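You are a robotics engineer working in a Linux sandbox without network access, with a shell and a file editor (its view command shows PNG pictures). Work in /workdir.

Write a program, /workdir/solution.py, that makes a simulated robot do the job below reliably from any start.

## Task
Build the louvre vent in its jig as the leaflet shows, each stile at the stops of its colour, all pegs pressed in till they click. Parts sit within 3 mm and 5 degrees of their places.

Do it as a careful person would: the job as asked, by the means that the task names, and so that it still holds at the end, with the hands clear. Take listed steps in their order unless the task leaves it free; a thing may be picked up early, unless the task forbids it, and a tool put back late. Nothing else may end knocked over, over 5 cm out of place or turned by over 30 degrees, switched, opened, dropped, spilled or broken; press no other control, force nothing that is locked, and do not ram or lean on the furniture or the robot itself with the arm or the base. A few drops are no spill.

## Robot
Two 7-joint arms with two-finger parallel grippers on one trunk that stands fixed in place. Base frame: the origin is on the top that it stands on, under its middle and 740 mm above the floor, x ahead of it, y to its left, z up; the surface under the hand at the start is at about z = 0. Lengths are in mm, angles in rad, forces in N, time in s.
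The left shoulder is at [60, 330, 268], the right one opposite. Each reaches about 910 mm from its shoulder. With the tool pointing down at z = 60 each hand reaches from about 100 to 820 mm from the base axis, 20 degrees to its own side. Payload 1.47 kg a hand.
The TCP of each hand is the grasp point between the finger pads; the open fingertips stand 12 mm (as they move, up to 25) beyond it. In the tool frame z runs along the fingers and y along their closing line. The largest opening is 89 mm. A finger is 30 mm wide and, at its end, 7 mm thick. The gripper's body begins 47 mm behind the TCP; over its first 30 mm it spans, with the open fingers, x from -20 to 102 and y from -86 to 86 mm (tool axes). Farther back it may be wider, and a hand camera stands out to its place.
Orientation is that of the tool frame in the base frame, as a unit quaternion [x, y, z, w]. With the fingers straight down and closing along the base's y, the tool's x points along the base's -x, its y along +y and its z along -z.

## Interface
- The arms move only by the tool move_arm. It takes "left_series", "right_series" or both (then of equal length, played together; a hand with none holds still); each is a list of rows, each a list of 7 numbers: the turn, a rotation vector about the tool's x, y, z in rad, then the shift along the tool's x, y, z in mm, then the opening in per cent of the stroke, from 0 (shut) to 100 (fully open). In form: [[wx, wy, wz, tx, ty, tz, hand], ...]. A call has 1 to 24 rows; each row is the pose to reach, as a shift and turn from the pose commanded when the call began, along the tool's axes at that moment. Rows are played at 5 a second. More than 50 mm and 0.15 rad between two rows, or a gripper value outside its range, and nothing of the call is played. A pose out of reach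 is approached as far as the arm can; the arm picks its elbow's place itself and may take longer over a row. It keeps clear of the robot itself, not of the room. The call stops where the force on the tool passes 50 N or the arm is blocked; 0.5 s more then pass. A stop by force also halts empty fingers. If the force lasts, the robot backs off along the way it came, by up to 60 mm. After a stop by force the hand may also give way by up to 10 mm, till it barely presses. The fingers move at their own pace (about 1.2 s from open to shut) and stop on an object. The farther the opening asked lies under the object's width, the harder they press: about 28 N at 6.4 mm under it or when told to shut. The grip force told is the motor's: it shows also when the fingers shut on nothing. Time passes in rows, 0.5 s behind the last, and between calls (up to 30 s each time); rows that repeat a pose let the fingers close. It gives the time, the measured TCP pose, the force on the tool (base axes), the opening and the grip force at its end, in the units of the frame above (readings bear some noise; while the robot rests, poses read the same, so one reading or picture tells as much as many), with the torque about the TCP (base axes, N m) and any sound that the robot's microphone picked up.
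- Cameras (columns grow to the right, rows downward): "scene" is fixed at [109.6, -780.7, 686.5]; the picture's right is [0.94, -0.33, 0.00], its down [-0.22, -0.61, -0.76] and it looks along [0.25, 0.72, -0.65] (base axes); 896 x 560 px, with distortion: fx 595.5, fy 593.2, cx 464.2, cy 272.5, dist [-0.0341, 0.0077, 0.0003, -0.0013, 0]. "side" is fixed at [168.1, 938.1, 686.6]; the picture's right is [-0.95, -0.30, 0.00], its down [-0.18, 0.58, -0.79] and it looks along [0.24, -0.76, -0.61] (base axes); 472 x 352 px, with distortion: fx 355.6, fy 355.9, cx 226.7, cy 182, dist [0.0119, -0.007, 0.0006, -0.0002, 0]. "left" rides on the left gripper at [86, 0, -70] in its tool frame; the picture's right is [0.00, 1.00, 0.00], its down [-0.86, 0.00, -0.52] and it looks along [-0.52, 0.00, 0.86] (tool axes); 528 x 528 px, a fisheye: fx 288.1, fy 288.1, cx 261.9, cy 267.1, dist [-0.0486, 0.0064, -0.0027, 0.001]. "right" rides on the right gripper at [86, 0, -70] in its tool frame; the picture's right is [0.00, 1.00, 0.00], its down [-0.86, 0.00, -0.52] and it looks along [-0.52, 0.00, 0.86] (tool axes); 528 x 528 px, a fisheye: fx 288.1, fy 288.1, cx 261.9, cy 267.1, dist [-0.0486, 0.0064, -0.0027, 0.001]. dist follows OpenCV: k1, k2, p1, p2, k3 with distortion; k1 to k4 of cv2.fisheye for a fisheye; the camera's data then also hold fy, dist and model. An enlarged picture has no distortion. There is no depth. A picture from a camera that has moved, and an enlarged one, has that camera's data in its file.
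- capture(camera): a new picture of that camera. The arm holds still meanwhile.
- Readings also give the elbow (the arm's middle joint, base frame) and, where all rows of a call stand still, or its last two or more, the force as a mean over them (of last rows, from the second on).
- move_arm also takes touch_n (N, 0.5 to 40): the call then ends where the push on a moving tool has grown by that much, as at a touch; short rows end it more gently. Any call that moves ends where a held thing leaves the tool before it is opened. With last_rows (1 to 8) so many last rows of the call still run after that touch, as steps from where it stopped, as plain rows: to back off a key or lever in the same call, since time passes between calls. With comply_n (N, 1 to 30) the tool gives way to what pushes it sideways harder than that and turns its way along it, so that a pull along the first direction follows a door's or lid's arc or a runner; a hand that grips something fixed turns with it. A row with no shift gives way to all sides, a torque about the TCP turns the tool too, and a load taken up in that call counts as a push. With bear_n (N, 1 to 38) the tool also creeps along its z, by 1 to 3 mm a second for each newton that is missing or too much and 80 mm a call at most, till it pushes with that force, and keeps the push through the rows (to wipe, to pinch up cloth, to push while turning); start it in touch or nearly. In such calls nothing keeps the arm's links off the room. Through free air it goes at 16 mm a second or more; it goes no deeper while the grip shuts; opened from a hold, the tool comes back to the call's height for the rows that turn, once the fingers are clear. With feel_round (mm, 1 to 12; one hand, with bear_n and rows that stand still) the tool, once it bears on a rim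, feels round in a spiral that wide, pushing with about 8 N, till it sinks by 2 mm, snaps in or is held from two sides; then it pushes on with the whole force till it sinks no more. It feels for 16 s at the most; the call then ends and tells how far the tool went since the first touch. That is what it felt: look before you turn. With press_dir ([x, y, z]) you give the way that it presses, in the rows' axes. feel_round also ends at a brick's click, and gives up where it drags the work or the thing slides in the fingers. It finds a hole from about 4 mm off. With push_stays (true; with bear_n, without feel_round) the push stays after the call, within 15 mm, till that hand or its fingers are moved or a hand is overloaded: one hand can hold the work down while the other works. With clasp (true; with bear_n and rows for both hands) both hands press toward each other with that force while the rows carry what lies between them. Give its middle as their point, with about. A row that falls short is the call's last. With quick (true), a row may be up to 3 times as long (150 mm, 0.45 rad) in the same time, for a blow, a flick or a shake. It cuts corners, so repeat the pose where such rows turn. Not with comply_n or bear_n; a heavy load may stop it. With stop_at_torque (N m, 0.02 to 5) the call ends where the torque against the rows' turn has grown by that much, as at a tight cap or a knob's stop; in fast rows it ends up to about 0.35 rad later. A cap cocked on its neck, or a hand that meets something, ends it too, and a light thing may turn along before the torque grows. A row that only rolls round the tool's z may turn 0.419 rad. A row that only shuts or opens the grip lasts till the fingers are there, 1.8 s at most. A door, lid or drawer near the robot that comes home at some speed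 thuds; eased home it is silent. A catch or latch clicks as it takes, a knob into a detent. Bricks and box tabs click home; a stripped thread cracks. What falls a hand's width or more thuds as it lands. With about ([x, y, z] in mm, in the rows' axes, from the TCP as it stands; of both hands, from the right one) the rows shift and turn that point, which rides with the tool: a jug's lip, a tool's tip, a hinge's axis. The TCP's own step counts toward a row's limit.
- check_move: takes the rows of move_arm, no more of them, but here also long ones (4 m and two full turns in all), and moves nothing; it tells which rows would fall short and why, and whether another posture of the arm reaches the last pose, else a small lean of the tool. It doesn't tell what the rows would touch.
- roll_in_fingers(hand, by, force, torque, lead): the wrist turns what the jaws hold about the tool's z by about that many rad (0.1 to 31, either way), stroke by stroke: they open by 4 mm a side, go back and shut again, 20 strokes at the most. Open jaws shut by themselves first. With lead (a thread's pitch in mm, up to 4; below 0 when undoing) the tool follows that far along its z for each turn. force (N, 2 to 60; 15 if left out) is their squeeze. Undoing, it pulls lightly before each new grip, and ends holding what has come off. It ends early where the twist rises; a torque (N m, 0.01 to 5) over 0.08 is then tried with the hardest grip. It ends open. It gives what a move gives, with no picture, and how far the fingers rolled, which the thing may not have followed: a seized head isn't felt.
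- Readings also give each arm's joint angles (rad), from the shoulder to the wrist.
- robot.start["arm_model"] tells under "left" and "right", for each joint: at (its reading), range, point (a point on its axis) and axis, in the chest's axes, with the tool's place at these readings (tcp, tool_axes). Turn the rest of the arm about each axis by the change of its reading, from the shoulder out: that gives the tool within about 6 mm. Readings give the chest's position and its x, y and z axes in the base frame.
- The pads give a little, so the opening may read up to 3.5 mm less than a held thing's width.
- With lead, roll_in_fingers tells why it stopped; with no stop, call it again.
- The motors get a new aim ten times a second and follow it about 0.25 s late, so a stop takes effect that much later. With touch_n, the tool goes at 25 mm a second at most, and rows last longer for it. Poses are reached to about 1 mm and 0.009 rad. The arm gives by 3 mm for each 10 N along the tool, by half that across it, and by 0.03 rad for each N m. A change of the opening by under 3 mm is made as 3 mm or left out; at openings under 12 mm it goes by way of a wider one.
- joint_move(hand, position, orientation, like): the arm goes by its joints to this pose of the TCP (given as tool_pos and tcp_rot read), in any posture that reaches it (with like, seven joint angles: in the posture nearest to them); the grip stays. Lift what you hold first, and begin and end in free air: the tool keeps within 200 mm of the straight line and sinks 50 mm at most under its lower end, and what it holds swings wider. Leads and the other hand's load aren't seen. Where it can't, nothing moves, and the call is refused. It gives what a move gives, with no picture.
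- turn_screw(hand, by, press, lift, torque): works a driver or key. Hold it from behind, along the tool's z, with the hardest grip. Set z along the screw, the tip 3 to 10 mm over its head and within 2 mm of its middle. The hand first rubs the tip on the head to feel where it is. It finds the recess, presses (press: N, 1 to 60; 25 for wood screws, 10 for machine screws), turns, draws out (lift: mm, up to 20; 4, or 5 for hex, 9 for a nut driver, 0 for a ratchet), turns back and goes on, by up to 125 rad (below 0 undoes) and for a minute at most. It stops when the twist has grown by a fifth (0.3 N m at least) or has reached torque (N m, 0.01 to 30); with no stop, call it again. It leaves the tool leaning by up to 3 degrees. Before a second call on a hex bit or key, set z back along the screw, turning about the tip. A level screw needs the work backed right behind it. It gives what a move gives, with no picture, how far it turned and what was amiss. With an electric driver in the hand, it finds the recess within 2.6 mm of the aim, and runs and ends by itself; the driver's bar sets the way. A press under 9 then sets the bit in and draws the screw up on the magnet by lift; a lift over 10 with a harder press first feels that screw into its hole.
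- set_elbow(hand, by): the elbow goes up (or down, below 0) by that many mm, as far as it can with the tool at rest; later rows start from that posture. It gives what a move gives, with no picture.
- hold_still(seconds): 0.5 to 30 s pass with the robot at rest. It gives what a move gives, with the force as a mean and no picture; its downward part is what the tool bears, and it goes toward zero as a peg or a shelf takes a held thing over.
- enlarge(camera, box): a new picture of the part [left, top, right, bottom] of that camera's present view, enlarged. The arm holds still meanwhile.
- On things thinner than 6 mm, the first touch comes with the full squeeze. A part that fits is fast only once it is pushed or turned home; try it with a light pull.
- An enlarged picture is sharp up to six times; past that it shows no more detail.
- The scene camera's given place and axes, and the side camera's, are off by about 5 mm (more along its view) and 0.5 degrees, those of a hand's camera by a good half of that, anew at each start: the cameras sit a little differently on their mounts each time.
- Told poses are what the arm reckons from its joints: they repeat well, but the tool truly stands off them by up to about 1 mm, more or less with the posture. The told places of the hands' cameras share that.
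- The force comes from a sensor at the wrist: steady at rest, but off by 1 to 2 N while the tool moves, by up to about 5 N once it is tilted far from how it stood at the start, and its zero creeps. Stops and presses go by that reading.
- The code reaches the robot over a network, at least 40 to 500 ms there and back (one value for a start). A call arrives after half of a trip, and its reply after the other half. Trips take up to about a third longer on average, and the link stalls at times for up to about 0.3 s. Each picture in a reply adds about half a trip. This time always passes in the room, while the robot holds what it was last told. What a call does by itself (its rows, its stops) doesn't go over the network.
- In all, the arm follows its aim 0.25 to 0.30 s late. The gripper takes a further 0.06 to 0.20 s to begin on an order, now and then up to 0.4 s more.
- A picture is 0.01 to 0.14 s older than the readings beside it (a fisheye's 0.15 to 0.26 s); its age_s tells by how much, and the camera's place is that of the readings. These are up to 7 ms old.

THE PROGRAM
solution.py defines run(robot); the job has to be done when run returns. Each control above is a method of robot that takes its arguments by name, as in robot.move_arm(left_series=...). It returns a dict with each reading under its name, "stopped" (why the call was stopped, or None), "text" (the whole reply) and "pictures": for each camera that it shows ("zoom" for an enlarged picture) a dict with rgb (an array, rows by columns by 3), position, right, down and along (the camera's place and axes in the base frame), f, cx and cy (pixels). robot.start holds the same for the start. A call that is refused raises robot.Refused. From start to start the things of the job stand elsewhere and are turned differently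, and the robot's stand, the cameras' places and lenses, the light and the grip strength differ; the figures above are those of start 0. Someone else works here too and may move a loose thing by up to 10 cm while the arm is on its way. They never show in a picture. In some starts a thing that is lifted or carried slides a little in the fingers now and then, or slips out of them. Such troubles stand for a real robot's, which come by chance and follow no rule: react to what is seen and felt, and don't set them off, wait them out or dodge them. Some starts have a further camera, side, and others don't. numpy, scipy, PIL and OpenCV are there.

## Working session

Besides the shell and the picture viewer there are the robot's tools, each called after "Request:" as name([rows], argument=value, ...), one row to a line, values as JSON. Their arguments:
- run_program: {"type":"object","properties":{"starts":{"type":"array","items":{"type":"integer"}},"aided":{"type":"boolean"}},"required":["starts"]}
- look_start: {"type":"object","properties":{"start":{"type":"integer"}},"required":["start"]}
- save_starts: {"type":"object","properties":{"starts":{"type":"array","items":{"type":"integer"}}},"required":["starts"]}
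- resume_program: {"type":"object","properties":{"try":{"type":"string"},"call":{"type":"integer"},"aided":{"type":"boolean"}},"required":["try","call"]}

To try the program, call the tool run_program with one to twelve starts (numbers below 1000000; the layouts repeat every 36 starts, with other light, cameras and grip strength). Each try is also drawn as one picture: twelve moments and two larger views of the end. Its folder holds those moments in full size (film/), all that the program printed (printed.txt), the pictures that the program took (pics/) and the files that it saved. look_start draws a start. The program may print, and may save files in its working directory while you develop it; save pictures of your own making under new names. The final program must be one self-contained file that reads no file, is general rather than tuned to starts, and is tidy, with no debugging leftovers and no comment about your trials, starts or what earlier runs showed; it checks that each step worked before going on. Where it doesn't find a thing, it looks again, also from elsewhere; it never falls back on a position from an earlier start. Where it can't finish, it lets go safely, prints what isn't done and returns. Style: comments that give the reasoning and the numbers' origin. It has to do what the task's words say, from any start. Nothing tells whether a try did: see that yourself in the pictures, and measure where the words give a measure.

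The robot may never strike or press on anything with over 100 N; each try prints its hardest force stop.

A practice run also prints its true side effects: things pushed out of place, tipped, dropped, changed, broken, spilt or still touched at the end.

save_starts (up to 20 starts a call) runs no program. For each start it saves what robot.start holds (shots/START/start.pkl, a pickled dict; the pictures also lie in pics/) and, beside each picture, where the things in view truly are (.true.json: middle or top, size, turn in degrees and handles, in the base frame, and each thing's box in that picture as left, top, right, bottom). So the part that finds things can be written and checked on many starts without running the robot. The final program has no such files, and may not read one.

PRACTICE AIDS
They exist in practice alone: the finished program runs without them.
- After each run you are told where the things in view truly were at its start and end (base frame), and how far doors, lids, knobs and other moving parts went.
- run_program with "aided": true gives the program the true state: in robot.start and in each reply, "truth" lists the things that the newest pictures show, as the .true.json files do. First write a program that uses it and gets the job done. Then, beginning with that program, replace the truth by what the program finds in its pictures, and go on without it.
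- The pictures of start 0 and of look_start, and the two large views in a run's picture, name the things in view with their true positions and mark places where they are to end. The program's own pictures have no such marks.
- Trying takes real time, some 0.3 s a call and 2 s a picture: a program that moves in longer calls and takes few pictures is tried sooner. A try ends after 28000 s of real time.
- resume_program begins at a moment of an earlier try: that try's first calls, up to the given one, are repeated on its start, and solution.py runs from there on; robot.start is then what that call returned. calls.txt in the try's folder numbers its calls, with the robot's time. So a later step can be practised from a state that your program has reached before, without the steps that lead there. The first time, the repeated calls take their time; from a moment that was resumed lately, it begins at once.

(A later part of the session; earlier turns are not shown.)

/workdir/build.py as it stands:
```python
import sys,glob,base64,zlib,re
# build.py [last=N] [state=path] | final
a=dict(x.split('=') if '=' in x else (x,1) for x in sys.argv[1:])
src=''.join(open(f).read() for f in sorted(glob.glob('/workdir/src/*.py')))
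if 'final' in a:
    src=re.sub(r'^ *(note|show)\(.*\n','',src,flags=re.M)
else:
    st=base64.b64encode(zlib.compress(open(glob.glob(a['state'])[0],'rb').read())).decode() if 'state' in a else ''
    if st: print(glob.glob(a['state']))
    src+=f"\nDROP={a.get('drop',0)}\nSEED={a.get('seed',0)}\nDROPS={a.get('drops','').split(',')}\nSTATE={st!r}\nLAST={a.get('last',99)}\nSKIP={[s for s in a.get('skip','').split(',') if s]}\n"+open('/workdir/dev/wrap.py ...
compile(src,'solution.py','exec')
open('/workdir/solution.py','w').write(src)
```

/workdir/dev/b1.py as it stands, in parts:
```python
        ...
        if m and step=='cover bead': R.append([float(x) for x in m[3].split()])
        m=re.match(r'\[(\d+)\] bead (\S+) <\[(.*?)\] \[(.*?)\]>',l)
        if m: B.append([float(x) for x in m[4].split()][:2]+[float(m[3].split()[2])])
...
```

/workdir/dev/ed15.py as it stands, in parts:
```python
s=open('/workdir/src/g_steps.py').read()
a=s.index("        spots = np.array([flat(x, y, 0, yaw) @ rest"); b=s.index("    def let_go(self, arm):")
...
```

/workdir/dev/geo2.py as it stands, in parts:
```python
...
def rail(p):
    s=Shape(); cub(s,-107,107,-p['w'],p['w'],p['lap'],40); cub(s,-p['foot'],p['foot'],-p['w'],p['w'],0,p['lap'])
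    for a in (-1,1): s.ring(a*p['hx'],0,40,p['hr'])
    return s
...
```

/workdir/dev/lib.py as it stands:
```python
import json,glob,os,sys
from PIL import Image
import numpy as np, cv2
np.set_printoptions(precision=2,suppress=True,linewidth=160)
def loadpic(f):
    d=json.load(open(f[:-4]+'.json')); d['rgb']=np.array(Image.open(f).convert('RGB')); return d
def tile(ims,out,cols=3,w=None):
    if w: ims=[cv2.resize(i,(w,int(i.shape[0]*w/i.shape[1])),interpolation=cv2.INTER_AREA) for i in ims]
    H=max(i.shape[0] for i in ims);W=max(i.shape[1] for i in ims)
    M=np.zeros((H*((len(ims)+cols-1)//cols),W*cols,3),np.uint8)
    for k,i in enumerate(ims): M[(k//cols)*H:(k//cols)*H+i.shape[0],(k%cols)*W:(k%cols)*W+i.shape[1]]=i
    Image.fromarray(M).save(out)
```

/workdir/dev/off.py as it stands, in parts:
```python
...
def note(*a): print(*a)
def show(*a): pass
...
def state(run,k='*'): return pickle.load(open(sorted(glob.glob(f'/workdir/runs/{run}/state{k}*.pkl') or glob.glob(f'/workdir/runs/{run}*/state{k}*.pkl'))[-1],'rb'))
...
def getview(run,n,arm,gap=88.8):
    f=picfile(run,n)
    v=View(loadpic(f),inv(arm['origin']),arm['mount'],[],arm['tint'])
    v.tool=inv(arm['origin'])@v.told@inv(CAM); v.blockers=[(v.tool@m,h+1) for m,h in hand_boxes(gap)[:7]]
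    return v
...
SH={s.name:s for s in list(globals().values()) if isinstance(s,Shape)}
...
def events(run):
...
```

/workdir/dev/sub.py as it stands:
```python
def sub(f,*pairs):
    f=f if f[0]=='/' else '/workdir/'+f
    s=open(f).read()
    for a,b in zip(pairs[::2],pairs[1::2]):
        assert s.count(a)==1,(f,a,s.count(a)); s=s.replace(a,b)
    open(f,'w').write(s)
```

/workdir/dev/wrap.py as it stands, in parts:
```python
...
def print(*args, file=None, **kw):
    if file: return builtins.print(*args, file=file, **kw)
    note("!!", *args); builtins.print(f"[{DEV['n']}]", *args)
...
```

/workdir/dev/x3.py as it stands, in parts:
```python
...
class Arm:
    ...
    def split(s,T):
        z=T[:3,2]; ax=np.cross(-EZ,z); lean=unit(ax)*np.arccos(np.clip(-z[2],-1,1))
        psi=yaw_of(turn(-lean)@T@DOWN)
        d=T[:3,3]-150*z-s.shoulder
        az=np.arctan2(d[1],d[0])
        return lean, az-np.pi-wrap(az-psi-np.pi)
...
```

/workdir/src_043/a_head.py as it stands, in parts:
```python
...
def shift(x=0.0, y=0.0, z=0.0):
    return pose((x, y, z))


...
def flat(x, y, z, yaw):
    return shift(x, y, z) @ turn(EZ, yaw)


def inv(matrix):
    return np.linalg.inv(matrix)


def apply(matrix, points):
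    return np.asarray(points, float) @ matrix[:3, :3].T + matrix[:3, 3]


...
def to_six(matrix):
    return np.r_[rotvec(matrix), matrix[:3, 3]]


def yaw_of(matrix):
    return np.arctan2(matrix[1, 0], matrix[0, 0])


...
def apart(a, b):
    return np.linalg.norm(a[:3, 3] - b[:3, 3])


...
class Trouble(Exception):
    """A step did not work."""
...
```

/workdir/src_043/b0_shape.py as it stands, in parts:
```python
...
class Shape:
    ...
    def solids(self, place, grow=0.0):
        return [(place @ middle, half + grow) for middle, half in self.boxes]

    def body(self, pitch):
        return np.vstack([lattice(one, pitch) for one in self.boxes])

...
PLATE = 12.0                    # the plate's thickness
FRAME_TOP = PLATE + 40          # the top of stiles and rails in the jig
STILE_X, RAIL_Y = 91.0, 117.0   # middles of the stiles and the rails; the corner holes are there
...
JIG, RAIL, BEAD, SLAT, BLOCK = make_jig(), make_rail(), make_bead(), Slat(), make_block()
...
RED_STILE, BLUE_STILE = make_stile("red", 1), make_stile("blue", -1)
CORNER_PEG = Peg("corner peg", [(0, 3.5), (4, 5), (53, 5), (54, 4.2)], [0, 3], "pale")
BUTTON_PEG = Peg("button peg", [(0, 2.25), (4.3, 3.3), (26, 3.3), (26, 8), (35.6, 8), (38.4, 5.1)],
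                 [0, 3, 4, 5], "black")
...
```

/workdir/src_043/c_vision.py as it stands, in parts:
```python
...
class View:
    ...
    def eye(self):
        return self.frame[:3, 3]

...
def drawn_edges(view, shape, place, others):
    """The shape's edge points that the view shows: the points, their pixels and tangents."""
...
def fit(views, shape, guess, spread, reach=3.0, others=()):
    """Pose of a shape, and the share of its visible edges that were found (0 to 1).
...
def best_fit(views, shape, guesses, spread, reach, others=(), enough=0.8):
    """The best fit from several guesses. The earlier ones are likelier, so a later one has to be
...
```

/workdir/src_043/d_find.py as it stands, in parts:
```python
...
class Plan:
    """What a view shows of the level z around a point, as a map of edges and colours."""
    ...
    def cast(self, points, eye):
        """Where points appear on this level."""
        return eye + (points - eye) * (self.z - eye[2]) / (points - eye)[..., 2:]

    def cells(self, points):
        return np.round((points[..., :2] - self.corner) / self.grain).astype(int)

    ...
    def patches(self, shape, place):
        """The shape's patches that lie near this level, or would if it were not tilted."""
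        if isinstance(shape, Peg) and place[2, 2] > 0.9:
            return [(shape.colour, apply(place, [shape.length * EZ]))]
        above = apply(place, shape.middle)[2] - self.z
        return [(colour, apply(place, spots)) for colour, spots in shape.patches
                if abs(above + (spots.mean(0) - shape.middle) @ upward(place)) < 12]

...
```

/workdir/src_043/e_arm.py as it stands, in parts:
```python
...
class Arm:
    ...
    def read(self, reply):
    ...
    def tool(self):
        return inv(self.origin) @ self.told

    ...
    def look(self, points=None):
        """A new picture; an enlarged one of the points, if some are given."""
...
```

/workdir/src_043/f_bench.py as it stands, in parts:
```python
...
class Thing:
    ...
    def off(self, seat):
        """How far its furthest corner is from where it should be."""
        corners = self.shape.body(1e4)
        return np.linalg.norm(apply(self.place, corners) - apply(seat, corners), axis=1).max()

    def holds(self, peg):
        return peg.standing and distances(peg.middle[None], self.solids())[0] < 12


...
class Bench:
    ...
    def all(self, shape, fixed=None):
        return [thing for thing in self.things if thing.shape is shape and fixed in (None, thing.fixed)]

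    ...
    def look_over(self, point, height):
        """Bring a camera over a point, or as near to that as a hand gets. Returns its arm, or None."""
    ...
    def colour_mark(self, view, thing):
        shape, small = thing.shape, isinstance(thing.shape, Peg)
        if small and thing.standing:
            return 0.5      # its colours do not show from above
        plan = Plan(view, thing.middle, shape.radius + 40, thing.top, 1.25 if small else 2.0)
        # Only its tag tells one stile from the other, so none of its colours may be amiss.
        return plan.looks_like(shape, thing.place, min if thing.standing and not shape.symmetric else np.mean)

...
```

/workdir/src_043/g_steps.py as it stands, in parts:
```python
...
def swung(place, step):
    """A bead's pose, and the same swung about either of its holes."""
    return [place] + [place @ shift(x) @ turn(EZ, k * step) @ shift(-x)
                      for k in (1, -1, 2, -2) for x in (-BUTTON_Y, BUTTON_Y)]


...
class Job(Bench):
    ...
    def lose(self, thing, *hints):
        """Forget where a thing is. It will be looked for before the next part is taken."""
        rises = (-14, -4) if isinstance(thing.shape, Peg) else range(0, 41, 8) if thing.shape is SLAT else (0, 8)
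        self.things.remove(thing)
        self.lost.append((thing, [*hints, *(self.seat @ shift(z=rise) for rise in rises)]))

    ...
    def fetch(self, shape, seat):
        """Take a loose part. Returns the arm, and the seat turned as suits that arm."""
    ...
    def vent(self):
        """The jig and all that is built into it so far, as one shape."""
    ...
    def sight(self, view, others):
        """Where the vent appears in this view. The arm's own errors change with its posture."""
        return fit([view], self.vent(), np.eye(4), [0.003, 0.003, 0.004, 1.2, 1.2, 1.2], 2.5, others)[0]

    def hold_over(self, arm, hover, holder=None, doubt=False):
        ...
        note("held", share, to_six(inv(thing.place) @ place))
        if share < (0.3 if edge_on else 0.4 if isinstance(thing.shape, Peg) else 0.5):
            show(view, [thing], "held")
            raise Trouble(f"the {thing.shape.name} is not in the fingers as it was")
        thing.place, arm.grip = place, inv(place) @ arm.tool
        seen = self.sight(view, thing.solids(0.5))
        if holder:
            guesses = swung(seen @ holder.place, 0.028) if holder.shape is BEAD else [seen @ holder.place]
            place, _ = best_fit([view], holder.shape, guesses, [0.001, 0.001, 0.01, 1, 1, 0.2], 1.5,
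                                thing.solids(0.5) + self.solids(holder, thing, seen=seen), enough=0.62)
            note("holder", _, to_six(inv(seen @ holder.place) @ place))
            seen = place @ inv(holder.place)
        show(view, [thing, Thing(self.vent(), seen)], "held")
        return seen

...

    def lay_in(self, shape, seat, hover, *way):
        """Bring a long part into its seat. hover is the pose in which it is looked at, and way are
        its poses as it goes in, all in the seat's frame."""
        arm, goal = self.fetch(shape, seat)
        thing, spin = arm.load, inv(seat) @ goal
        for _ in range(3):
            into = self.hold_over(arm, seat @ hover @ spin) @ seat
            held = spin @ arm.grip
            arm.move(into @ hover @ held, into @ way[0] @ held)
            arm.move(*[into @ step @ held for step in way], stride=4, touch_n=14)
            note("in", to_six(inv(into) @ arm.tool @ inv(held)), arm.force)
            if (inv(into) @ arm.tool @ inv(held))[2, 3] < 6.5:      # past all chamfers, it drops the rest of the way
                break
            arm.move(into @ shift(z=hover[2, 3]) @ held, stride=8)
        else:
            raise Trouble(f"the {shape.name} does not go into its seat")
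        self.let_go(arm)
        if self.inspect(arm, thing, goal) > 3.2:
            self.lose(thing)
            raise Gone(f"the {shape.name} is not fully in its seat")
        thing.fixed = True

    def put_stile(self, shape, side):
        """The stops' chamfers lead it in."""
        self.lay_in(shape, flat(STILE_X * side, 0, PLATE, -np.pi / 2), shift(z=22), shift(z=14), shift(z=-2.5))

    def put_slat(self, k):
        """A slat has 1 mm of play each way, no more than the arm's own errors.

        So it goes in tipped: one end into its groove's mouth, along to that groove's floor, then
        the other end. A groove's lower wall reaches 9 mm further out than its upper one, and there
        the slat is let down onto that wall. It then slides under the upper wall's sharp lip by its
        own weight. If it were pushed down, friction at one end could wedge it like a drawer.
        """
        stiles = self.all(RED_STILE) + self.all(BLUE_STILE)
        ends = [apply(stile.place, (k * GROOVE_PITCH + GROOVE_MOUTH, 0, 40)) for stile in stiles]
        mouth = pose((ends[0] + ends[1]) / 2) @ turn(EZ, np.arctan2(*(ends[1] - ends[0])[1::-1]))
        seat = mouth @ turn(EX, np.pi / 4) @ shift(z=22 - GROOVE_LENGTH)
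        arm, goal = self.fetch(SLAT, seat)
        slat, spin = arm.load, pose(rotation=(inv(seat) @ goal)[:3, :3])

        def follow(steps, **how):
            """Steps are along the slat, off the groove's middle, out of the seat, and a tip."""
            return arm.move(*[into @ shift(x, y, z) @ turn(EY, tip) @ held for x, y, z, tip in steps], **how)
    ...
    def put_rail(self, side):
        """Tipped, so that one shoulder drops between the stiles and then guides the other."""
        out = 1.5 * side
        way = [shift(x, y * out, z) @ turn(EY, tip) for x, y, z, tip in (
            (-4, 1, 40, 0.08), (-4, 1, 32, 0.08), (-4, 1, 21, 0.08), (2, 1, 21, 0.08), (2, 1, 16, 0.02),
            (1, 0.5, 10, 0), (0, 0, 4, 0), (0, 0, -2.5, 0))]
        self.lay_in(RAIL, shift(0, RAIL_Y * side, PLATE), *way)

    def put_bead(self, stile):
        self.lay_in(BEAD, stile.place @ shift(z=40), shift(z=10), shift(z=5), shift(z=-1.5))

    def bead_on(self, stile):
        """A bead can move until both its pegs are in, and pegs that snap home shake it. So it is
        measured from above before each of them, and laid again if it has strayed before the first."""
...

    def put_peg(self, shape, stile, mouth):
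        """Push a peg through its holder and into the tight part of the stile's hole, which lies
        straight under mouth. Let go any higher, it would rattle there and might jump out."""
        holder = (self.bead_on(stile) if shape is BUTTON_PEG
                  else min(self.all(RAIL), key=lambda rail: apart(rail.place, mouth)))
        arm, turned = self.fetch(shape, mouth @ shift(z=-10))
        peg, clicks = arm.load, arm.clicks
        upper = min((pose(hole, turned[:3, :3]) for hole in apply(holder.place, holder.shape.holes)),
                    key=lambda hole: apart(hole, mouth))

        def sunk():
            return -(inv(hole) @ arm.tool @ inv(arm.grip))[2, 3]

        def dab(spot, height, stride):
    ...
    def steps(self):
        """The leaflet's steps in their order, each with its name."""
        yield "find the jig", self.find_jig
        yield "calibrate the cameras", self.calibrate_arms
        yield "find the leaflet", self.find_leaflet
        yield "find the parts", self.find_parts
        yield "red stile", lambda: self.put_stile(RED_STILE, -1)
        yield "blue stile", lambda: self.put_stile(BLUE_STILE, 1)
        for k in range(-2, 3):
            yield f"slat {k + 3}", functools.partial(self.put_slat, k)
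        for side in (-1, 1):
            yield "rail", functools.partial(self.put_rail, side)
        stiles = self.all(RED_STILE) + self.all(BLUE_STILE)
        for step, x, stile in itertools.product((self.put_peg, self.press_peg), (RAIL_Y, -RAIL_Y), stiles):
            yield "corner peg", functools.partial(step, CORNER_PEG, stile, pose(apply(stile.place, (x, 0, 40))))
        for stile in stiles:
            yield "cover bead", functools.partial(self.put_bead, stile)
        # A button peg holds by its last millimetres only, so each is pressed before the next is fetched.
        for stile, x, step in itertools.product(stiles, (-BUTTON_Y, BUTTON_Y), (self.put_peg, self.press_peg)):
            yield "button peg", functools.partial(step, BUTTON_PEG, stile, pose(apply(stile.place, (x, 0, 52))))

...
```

```bash
cd /workdir && python3 - <<'E'
import glob,re,numpy as np,collections
S=collections.defaultdict(list)
for f in glob.glob('runs/04[03]_start*/notes.txt')+glob.glob('runs/037_start*/notes.txt'):
    step=''
    for l in open(f):
        if '=====' in l: step=' '.join(l.split()[3:5])
        m=re.match(r'\[(\d+)\] (holder|bead) ([\d.]+)',l)
        if m: S[m[2],step].append((float(m[3]),f[5:-10],m[1]))
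for k,v in S.items():
    a=np.array([x[0] for x in v]); print(k,len(a),np.percentile(a,[0,1,5,25,50,90]).round(2),sorted(v)[:6])
E
cat dev/off.py; ls runs/043_start90/pics | head -8; head -c 600 runs/043_start90/calls.txt
```

```text
('holder', 'corner peg') 143 [0.37 0.65 0.7  0.73 0.78 0.84] [(0.37, '037_start55', '992'), (0.65, '037_start55', '1050'), (0.65, '043_start74', '535'), (0.69, '037_start53', '578'), (0.69, '040_start83', '626'), (0.69, '040_start84', '479')]
('bead', 'button peg') 118 [0.57 0.6  0.68 0.74 0.78 0.86] [(0.57, '043_start90', '741'), (0.58, '043_start90', '796'), (0.67, '040_start55', '674'), (0.67, '040_start55', '702'), (0.67, '043_start74', '834'), (0.67, '043_start85', '793')]
('holder', 'button peg') 145 [0.2  0.22 0.56 0.67 0.72 0.77] [(0.2, '037_start55', '2119'), (0.2, '043_start90', '773'), (0.25, '043_start90', '812'), (0.3, '037_start55', '1536'), (0.41, '040_start91', '924'), (0.43, '040_start91', '954')]
# offline helpers: load the sources, views with a run's calibration
import sys; sys.path.insert(0,'/workdir/dev')
from lib import *
import pickle
def note(*a): print(*a)
def show(*a): pass
for _f in sorted(glob.glob('/workdir/src/*.py')): exec(compile(open(_f).read(),_f,'exec'))
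CAM=pose((86,0,-70),np.array([[0,1,0],[-0.8558,0,-0.5173],[-0.5173,0,0.8558]]).T)
def state(run,k='*'): return pickle.load(open(sorted(glob.glob(f'/workdir/runs/{run}/state{k}*.pkl') or glob.glob(f'/workdir/runs/{run}*/state{k}*.pkl'))[-1],'rb'))
def picfile(run,n):
    d=sorted(glob.glob(f'/workdir/runs/{run}*'))[0]
    if not os.path.exists(d+'/log.txt'): return glob.glob(f'{d}/pics/{n:03d}_*.png')[0]
    ns=[int(l.split()[0]) for l in open(d+'/log.txt') if l.split()[1] in ('capture','enlarge')]
    fs=sorted(glob.glob(d+'/pics/*.png'),key=lambda f:int(os.path.basename(f).split('_')[0]))
    return fs[len(fs)-len(ns):][ns.index(n)]
def getview(run,n,arm,gap=88.8):
    f=picfile(run,n)
    v=View(loadpic(f),inv(arm['origin']),arm['mount'],[],arm['tint'])
    v.tool=inv(arm['origin'])@v.told@inv(CAM); v.blockers=[(v.tool@m,h+1) for m,h in hand_boxes(gap)[:7]]
    return v
def overlay(view,items,s=2,others=()):
    im=cv2.resize(view.rgb.astype(np.uint8),None,fx=s,fy=s,interpolation=cv2.INTER_CUBIC)
    for shape,place in items:
        _,px,*_=drawn_edges(view,shape,place,others)
        for u in px: cv2.circle(im,tuple(np.round(((u+0.5)*s-0.5)*16).astype(int)),14,(0,255,0),-1,cv2.LINE_AA,4)
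    return im
import re
SH={s.name:s for s in list(globals().values()) if isinstance(s,Shape)}
def p6(t):
    v=np.array([float(x) for x in re.findall(r'-?\d+\.?\d*(?:e-?\d+)?',t)][:6]); v[:3]=np.radians(v[:3]); return from_six(v)
def f6(m): a=to_six(m); return f"<{np.degrees(a[:3]).round(1)} {a[3:].round(1)}>"
def events(run):
    d=sorted(glob.glob(f'/workdir/runs/{run}*'))[0]; st=state(run); arms={a['side']:a for a in st['arms']}
    for l in open(d+'/notes.txt'):
        m=re.match(r'\[(\d+)\] (\w+) (.*)',l)
        if not m: continue
        n,kind,rest=int(m[1]),m[2],m[3]
        if kind=='take': grip=p6(rest); wd=[float(x) for x in re.findall(r'\d+\.?\d*',rest[rest.index('>'):].replace('float64',''))]
        if kind=='confirm':
            m=re.match(r'(.*) (left|right) ',rest); shape,side=SH[m[1]],m[2]
        if kind in('confirm','held'): yield n,kind,shape,arms[side],grip,wd,rest
000_left.json
000_left.png
000_right.json
000_right.png
000_scene.json
000_scene.png
000_side.json
000_side.png
1 2.4 s move_arm
2 4.8 s move_arm
3 7.0 s check_move
4 9.4 s move_arm
5 10.8 s set_elbow
6 13.2 s move_arm
7 14.3 s set_elbow
8 16.9 s move_arm
9 18.1 s set_elbow
10 20.3 s move_arm
11 20.5 s check_move
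12 20.8 s check_move
13 25.3 s move_arm
14 28.3 s move_arm
15 28.6 s capture
16 29.1 s check_move
17 29.3 s check_move
18 31.5 s move_arm
19 32.6 s move_arm
20 32.9 s capture
21 33.4 s check_move
22 33.6 s check_move
23 37.2 s move_arm
24 38.4 s move_arm
25 38.6 s capture
26 39.1 s check_move
27 39.4 s check_move
28 41.5 s move_arm
29 41.8 s capture
30 42.3 s check_move
31 42.5 s check_move
32 
```

```bash
cd /workdir && cat > dev/s1.py <<'E'
from off import *
class B(Job):
    def __init__(s): s.things=[]
def job_of(st):
    j=B()
    for name,d in st['things']:
        t=Thing(SH[name],None); vars(t).update(d); j.things.append(t)
    return j
for d in sorted(glob.glob('/workdir/runs/04[03]_start*')):
    run=os.path.basename(d)
    st=state(run,'06'); j=job_of(st); n0=st['n']; n4=state(run,'04')['n']; n5=state(run,'05')['n']
    out=[run]
    stiles=j.all(RED_STILE)+j.all(BLUE_STILE)
    for lo,label in ((n0,'slat'),(n4,'none')):
        n,kind,shape,arm,grip,wd,rest=next(e for e in events(run) if e[0]>lo and e[1]=='held')
        v=getview(run,n,arm,wd[0])
        load=Thing(shape,v.tool@inv(grip))
        seen=j.sight(v,load.solids(0.5)) if label=='slat' else np.eye(4)
        for s in stiles[(label=='none'):]:
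            others=load.solids(0.5)+j.solids(s,seen=seen)
            p,sh=fit([v],s.shape,seen@s.place,[0.001,0.001,0.01,1,1,0.2],1.5,others)
            out+=[label,f'{sh:.2f}',len(drawn_edges(v,s.shape,p,others)[0])]
    print(*out)
E
python3 dev/s1.py
```

```text
040_start47 slat 0.00 0 slat 0.79 305 none 0.23 430
040_start52 slat 0.00 9 slat 0.74 274 none 0.25 306
040_start55 slat 0.00 4 slat 0.71 293 none 0.29 360
040_start72 slat 0.00 1 slat 0.73 310 none 0.33 301
040_start75 slat 0.00 0 slat 0.74 271 none 0.36 148
040_start77 slat 0.00 0 slat 0.77 285 none 0.37 303
040_start79 slat 0.00 0 slat 0.78 293 none 0.32 191
040_start80 slat 0.00 2 slat 0.75 276 none 0.28 303
040_start83 slat 0.00 2 slat 0.73 298 none 0.23 424
040_start84 slat 0.00 10 slat 0.75 286 none 0.24 286
040_start88 slat 0.00 7 slat 0.76 280 none 0.30 330
040_start91 slat 0.00 8 slat 0.76 281 none 0.30 408
043_start119 slat 0.00 1 slat 0.78 288 none 0.26 447
043_start127 slat 0.00 2 slat 0.78 292 none 0.38 393
043_start74 slat 0.00 6 slat 0.78 260 none 0.25 278
043_start76 slat 0.58 19 slat 0.79 283 none 0.37 305
043_start78 slat 0.00 2 slat 0.71 290 none 0.29 280
043_start81 slat 0.00 5 slat 0.76 276 none 0.27 297
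043_start82 slat 0.55 18 slat 0.77 278 none 0.30 290
043_start85 slat 0.63 21 slat 0.77 271 none 0.34 276
043_start86 slat 0.00 10 slat 0.76 265 none 0.29 284
043_start87 slat 0.00 5 slat 0.72 280 none 0.29 299
043_start89 slat 0.65 16 slat 0.76 272 none 0.37 269
043_start90 slat 0.56 13 slat 0.70 295 none 0.26 299
```

```bash
cd /workdir && cat > dev/s2.py <<'E'
from off import *
class B(Job):
    def __init__(s): s.things=[]
def job_of(st):
    j=B()
    for name,d in st['things']:
        t=Thing(SH[name],None); vars(t).update(d); j.things.append(t)
    return j
R=[]
for d in sorted(glob.glob('/workdir/runs/04[03]_start*')):
    run=os.path.basename(d)
    for k in (23,25,27,29):
        try: st=state(run,str(k))
        except IndexError: continue
        j=job_of(st); arms={a['side']:a for a in st['arms']}
        n=next((int(m[1]) for l in open(d+'/notes.txt') if (m:=re.match(r'\[(\d+)\] bead ',l)) and int(m[1])>st['n']),None)
        if n is None: continue
        side=next(l for l in open(d+'/log.txt') if l.startswith(f'{n} ')).split("'")[3]
        v=getview(run,n,arms[side])
        stile=(j.all(RED_STILE)+j.all(BLUE_STILE))[k>25]
        plan=Plan(v,stile.middle,170,stile.top,2.0)
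        marks=[]
        for colour,spots in plan.patches(stile.shape,stile.place)[:1]:
            i,jj=plan.cells(plan.cast(spots,plan.eye)).T; marks.append(plan.colours[colour][i,jj].mean())
        rails=[]
        for r in j.all(RAIL):
            p,sh=fit([v],RAIL,r.place,[0,0,0.02,2,2,0],2.0,j.solids(r)); rails.append(round(sh,2))
        R.append((round(j.colour_mark(v,stile),2),round(marks[0],2),run,k,rails))
R.sort(reverse=True)
for r in R[:10]: print(*r)
print(len(R), np.percentile([x for r in R for x in r[4]],[0,2,10,50]))
E
python3 dev/s2.py
```

```text
1.0 1.0 043_start90 27 [np.float64(0.86), np.float64(0.79)]
0.88 1.0 043_start90 29 [np.float64(0.82), np.float64(0.85)]
0.0 0.0 043_start90 25 [np.float64(0.79), np.float64(0.8)]
0.0 0.0 043_start90 23 [np.float64(0.75), np.float64(0.85)]
0.0 0.0 043_start89 29 [np.float64(0.81), np.float64(0.87)]
0.0 0.0 043_start89 27 [np.float64(0.77), np.float64(0.83)]
0.0 0.0 043_start89 25 [np.float64(0.83), np.float64(0.82)]
0.0 0.0 043_start89 23 [np.float64(0.8), np.float64(0.91)]
0.0 0.0 043_start87 29 [np.float64(0.71), np.float64(0.81)]
0.0 0.0 043_start87 27 [np.float64(0.88), np.float64(0.81)]
96 [0.59 0.71 0.74 0.82]
```

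```bash
cd /workdir && python3 - <<'E'
import sys; sys.path.insert(0,'dev')
from sub import sub
s=open('src/g_steps.py').read()
a=s.index('    def put_bead(self, stile):'); b=s.index('    def put_peg(self')
s=s[:a]+'''    def put_bead(self, stile):
        seat = flat(*stile.place[:2, 3], FRAME_TOP, yaw_of(stile.place))
        return self.lay_in(BEAD, seat, shift(z=10), shift(z=5), shift(z=-1.5))

'''+s[b:]
open('src/g_steps.py','w').write(s)
sub('src/g_steps.py',
'''    def lay_in(self, shape, seat, hover, *way):
        """Bring a long part into its seat. hover is the pose in which it is looked at, and way are
        its poses as it goes in, all in the seat's frame."""
        arm, goal = self.fetch(shape, seat)
''','''    def still_in(self, part, seat):
        """Until a part is pegged, someone may move it, and pegs that snap home shake a bead until
        both its own are in. So a part is looked at from above before anything is built on it."""
        shape = part.shape
        pegged = any(part.holds(peg) for peg in self.all(BUTTON_PEG if shape is BEAD else CORNER_PEG))
        arm = (shape is BEAD or not pegged) and self.look_over(seat[:3, 3], 260)
        if not arm:
            return True
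        view = arm.look(apply(seat, shape.body(1e4) * 1.3))
        seen = self.sight(view, part.solids(4))
        guesses = swung(seen @ seat, 0.04) if shape is BEAD else [seen @ seat]
        place, share = best_fit([view], shape, guesses, [0, 0, 0.02, 2, 2, 0], 2.0, self.solids(part, seen=seen), 0.65)
        note("still", shape.name, share, to_six(inv(seen @ seat) @ place), to_six(inv(seat) @ part.place))
        show(view, [Thing(shape, place), Thing(self.vent(), seen)], "still")
        if shape is not BEAD:       # the stops hold it, and it was measured better from nearby
            return share > 0.5
        # A bare stile has the outline of a bead, but it shows its tag.
        stile = min(self.all(RED_STILE) + self.all(BLUE_STILE), key=lambda stile: apart(stile.place, seat))
        there = share > 0.5 and self.colour_mark(view, stile) < 0.4
        if there:
            part.place = inv(seen) @ place
        return pegged or (there and part.off(seat) < 4)

    def lay_in(self, shape, seat, hover, *way):
        """Bring a long part into its seat, unless it lies there already. Returns the part. hover is the
        pose in which it is looked at, and way are its poses as it goes in, all in the seat's frame."""
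        self.seat = seat
        for part in self.all(shape, True):
            if apart(part.place, seat) < 40:
                if self.still_in(part, seat):
                    return part
                print(f"The {shape.name} has left its seat.")
                self.lose(part)
        arm, goal = self.fetch(shape, seat)
''',
'''        thing.fixed = True

    def put_stile(self, shape, side):
        """The stops' chamfers lead it in."""
        self.lay_in(shape, flat(STILE_X * side, 0, PLATE, -np.pi / 2), shift(z=22), shift(z=14), shift(z=-2.5))
''','''        thing.fixed = True
        return thing

    def put_stile(self, shape):
        """The stops' chamfers lead it in."""
        seat = flat(STILE_X if shape is BLUE_STILE else -STILE_X, 0, PLATE, -np.pi / 2)
        return self.lay_in(shape, seat, shift(z=22), shift(z=14), shift(z=-2.5))
''',
'''        stiles = self.all(RED_STILE) + self.all(BLUE_STILE)
        ends = [''','''        stiles = [self.all(shape)[0] if self.all(SLAT, True) else self.put_stile(shape)
                  for shape in (RED_STILE, BLUE_STILE)]
        ends = [''',
'''        self.lay_in(RAIL, shift(0''','''        return self.lay_in(RAIL, shift(0''',
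'''        holder = (self.bead_on(stile) if shape is BUTTON_PEG
                  else min(self.all(RAIL), key=lambda rail: apart(rail.place, mouth)))
''','''        holder = self.put_bead(stile) if shape is BUTTON_PEG else self.put_rail(np.sign(mouth[1, 3]))
''',
'''            place, _ = best_fit([view], holder.shape, guesses, [0.001, 0.001, 0.01, 1, 1, 0.2], 1.5,
                                thing.solids(0.5) + self.solids(holder, thing, seen=seen), enough=0.62)
            note("holder", _, to_six(inv(seen @ holder.place) @ place))
''','''            place, share = best_fit([view], holder.shape, guesses, [0.001, 0.001, 0.01, 1, 1, 0.2], 1.5,
                                    thing.solids(0.5) + self.solids(holder, thing, seen=seen), enough=0.62)
            note("holder", share, to_six(inv(seen @ holder.place) @ place))
            if share < 0.35 and self.failed.total() < 2:        # after that, the look from above decides
                raise Trouble(f"the {holder.shape.name} is not where it was seen")
''',
'''        yield "red stile", lambda: self.put_stile(RED_STILE, -1)
        yield "blue stile", lambda: self.put_stile(BLUE_STILE, 1)
''','''        for shape in (RED_STILE, BLUE_STILE):
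            yield shape.name, functools.partial(self.put_stile, shape)
''')
E
python3 build.py state='runs/043_start90/state27*'
```

```text
['runs/043_start90/state27_737.pkl']
```

Request:
resume_program(try="043_start90", call=737, aided=true)

```text
start 90: the program ran to its end; ended at 1311 s after 141 calls; force stops 0; side effects: none; picture: runs/044_start90/film.png
truly, at the start (base frame, mm): red-marked stile middle [378.0, -190.0, 20.0], turned -3.0 degrees; lapped rail middle [435.0, -327.0, 20.0], turned -97.0 degrees; cover bead middle [389.0, 430.0, 6.0], turned 7.0 degrees; blue-marked stile middle [380.0, -263.0, 20.0], turned 179.0 degrees; lapped rail middle [320.0, -436.0, 20.0], turned 118.0 degrees; cover bead middle [339.0, 529.0, 6.0], turned -5.0 degrees; louvre slat middle [271.0, 340.0, 30.0], turned 69.0 degrees; louvre slat middle [268.0, 311.0, 30.0], turned 69.0 degrees; louvre slat middle [265.0, 281.0, 30.0], turned 69.0 degrees; louvre slat middle [261.0, 251.0, 30.0], turned 69.0 degrees; louvre slat middle [258.0, 221.0, 30.0], turned 69.0 degrees; corner peg middle [402.0, 306.0, 35.0], turned -88.0 degrees; button peg middle [626.0, 273.0, 6.0], turned 34.0 degrees; corner peg middle [403.0, 272.0, 35.0], turned -88.0 degrees; button peg middle [496.0, 364.0, 6.0], turned 61.0 degrees; corner peg middle [404.0, 238.0, 35.0], turned -88.0 degrees
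truly, at the end (base frame, mm): red-marked stile middle [274.0, 15.0, 32.0], turned -90.0 degrees; lapped rail middle [365.0, -102.0, 32.0], turned -90.0 degrees; cover bead middle [274.0, 15.0, 58.0], turned -90.0 degrees; blue-marked stile middle [456.0, 15.0, 32.0], turned -90.0 degrees; lapped rail middle [365.0, 132.0, 32.0], turned -90.0 degrees; cover bead middle [456.0, 15.0, 58.0], turned -90.0 degrees; louvre slat middle [365.0, -57.0, 33.0], turned 90.0 degrees; louvre slat middle [364.0, -21.0, 33.0], turned 90.0 degrees; louvre slat middle [364.0, 15.0, 33.0], turned 90.0 degrees; louvre slat middle [366.0, 51.0, 33.0], turned 90.0 degrees; louvre slat middle [365.0, 87.0, 33.0], turned 90.0 degrees; corner peg middle [456.0, 132.0, 43.0], turned -120.0 degrees; button peg middle [456.0, 68.0, 57.0], turned -111.0 degrees; corner peg middle [274.0, 132.0, 43.0], turned -124.0 degrees; button peg middle [456.0, -40.0, 57.0], turned -140.0 degrees; corner peg middle [456.0, -103.0, 43.0], turned -150.0 degrees
[741] The cover bead has left its seat.
[878] end 30 button peg 399s cpu 44s
```

```bash
cd /workdir && python3 build.py final && python3 dev/lint.py && rm -rf src_045 && cp -r src src_045 && cp solution.py final_045.py
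```

```text
2470 lines; longest 120 over 125: 0 over 120: 0
324 # The two halves are of one piece: no edge runs between them.
870 """The pose that part of the way (0 to 1) from start to end."""
918 # Rows count from the last aim, which is not told. It is known as long as moves run
1249 """The pictures from the start, then new ones from high up, near and far from each shoulder."""
1354 """Poses near a resting thing's own to start fits from, since a fit may catch a wrong edge."""
```

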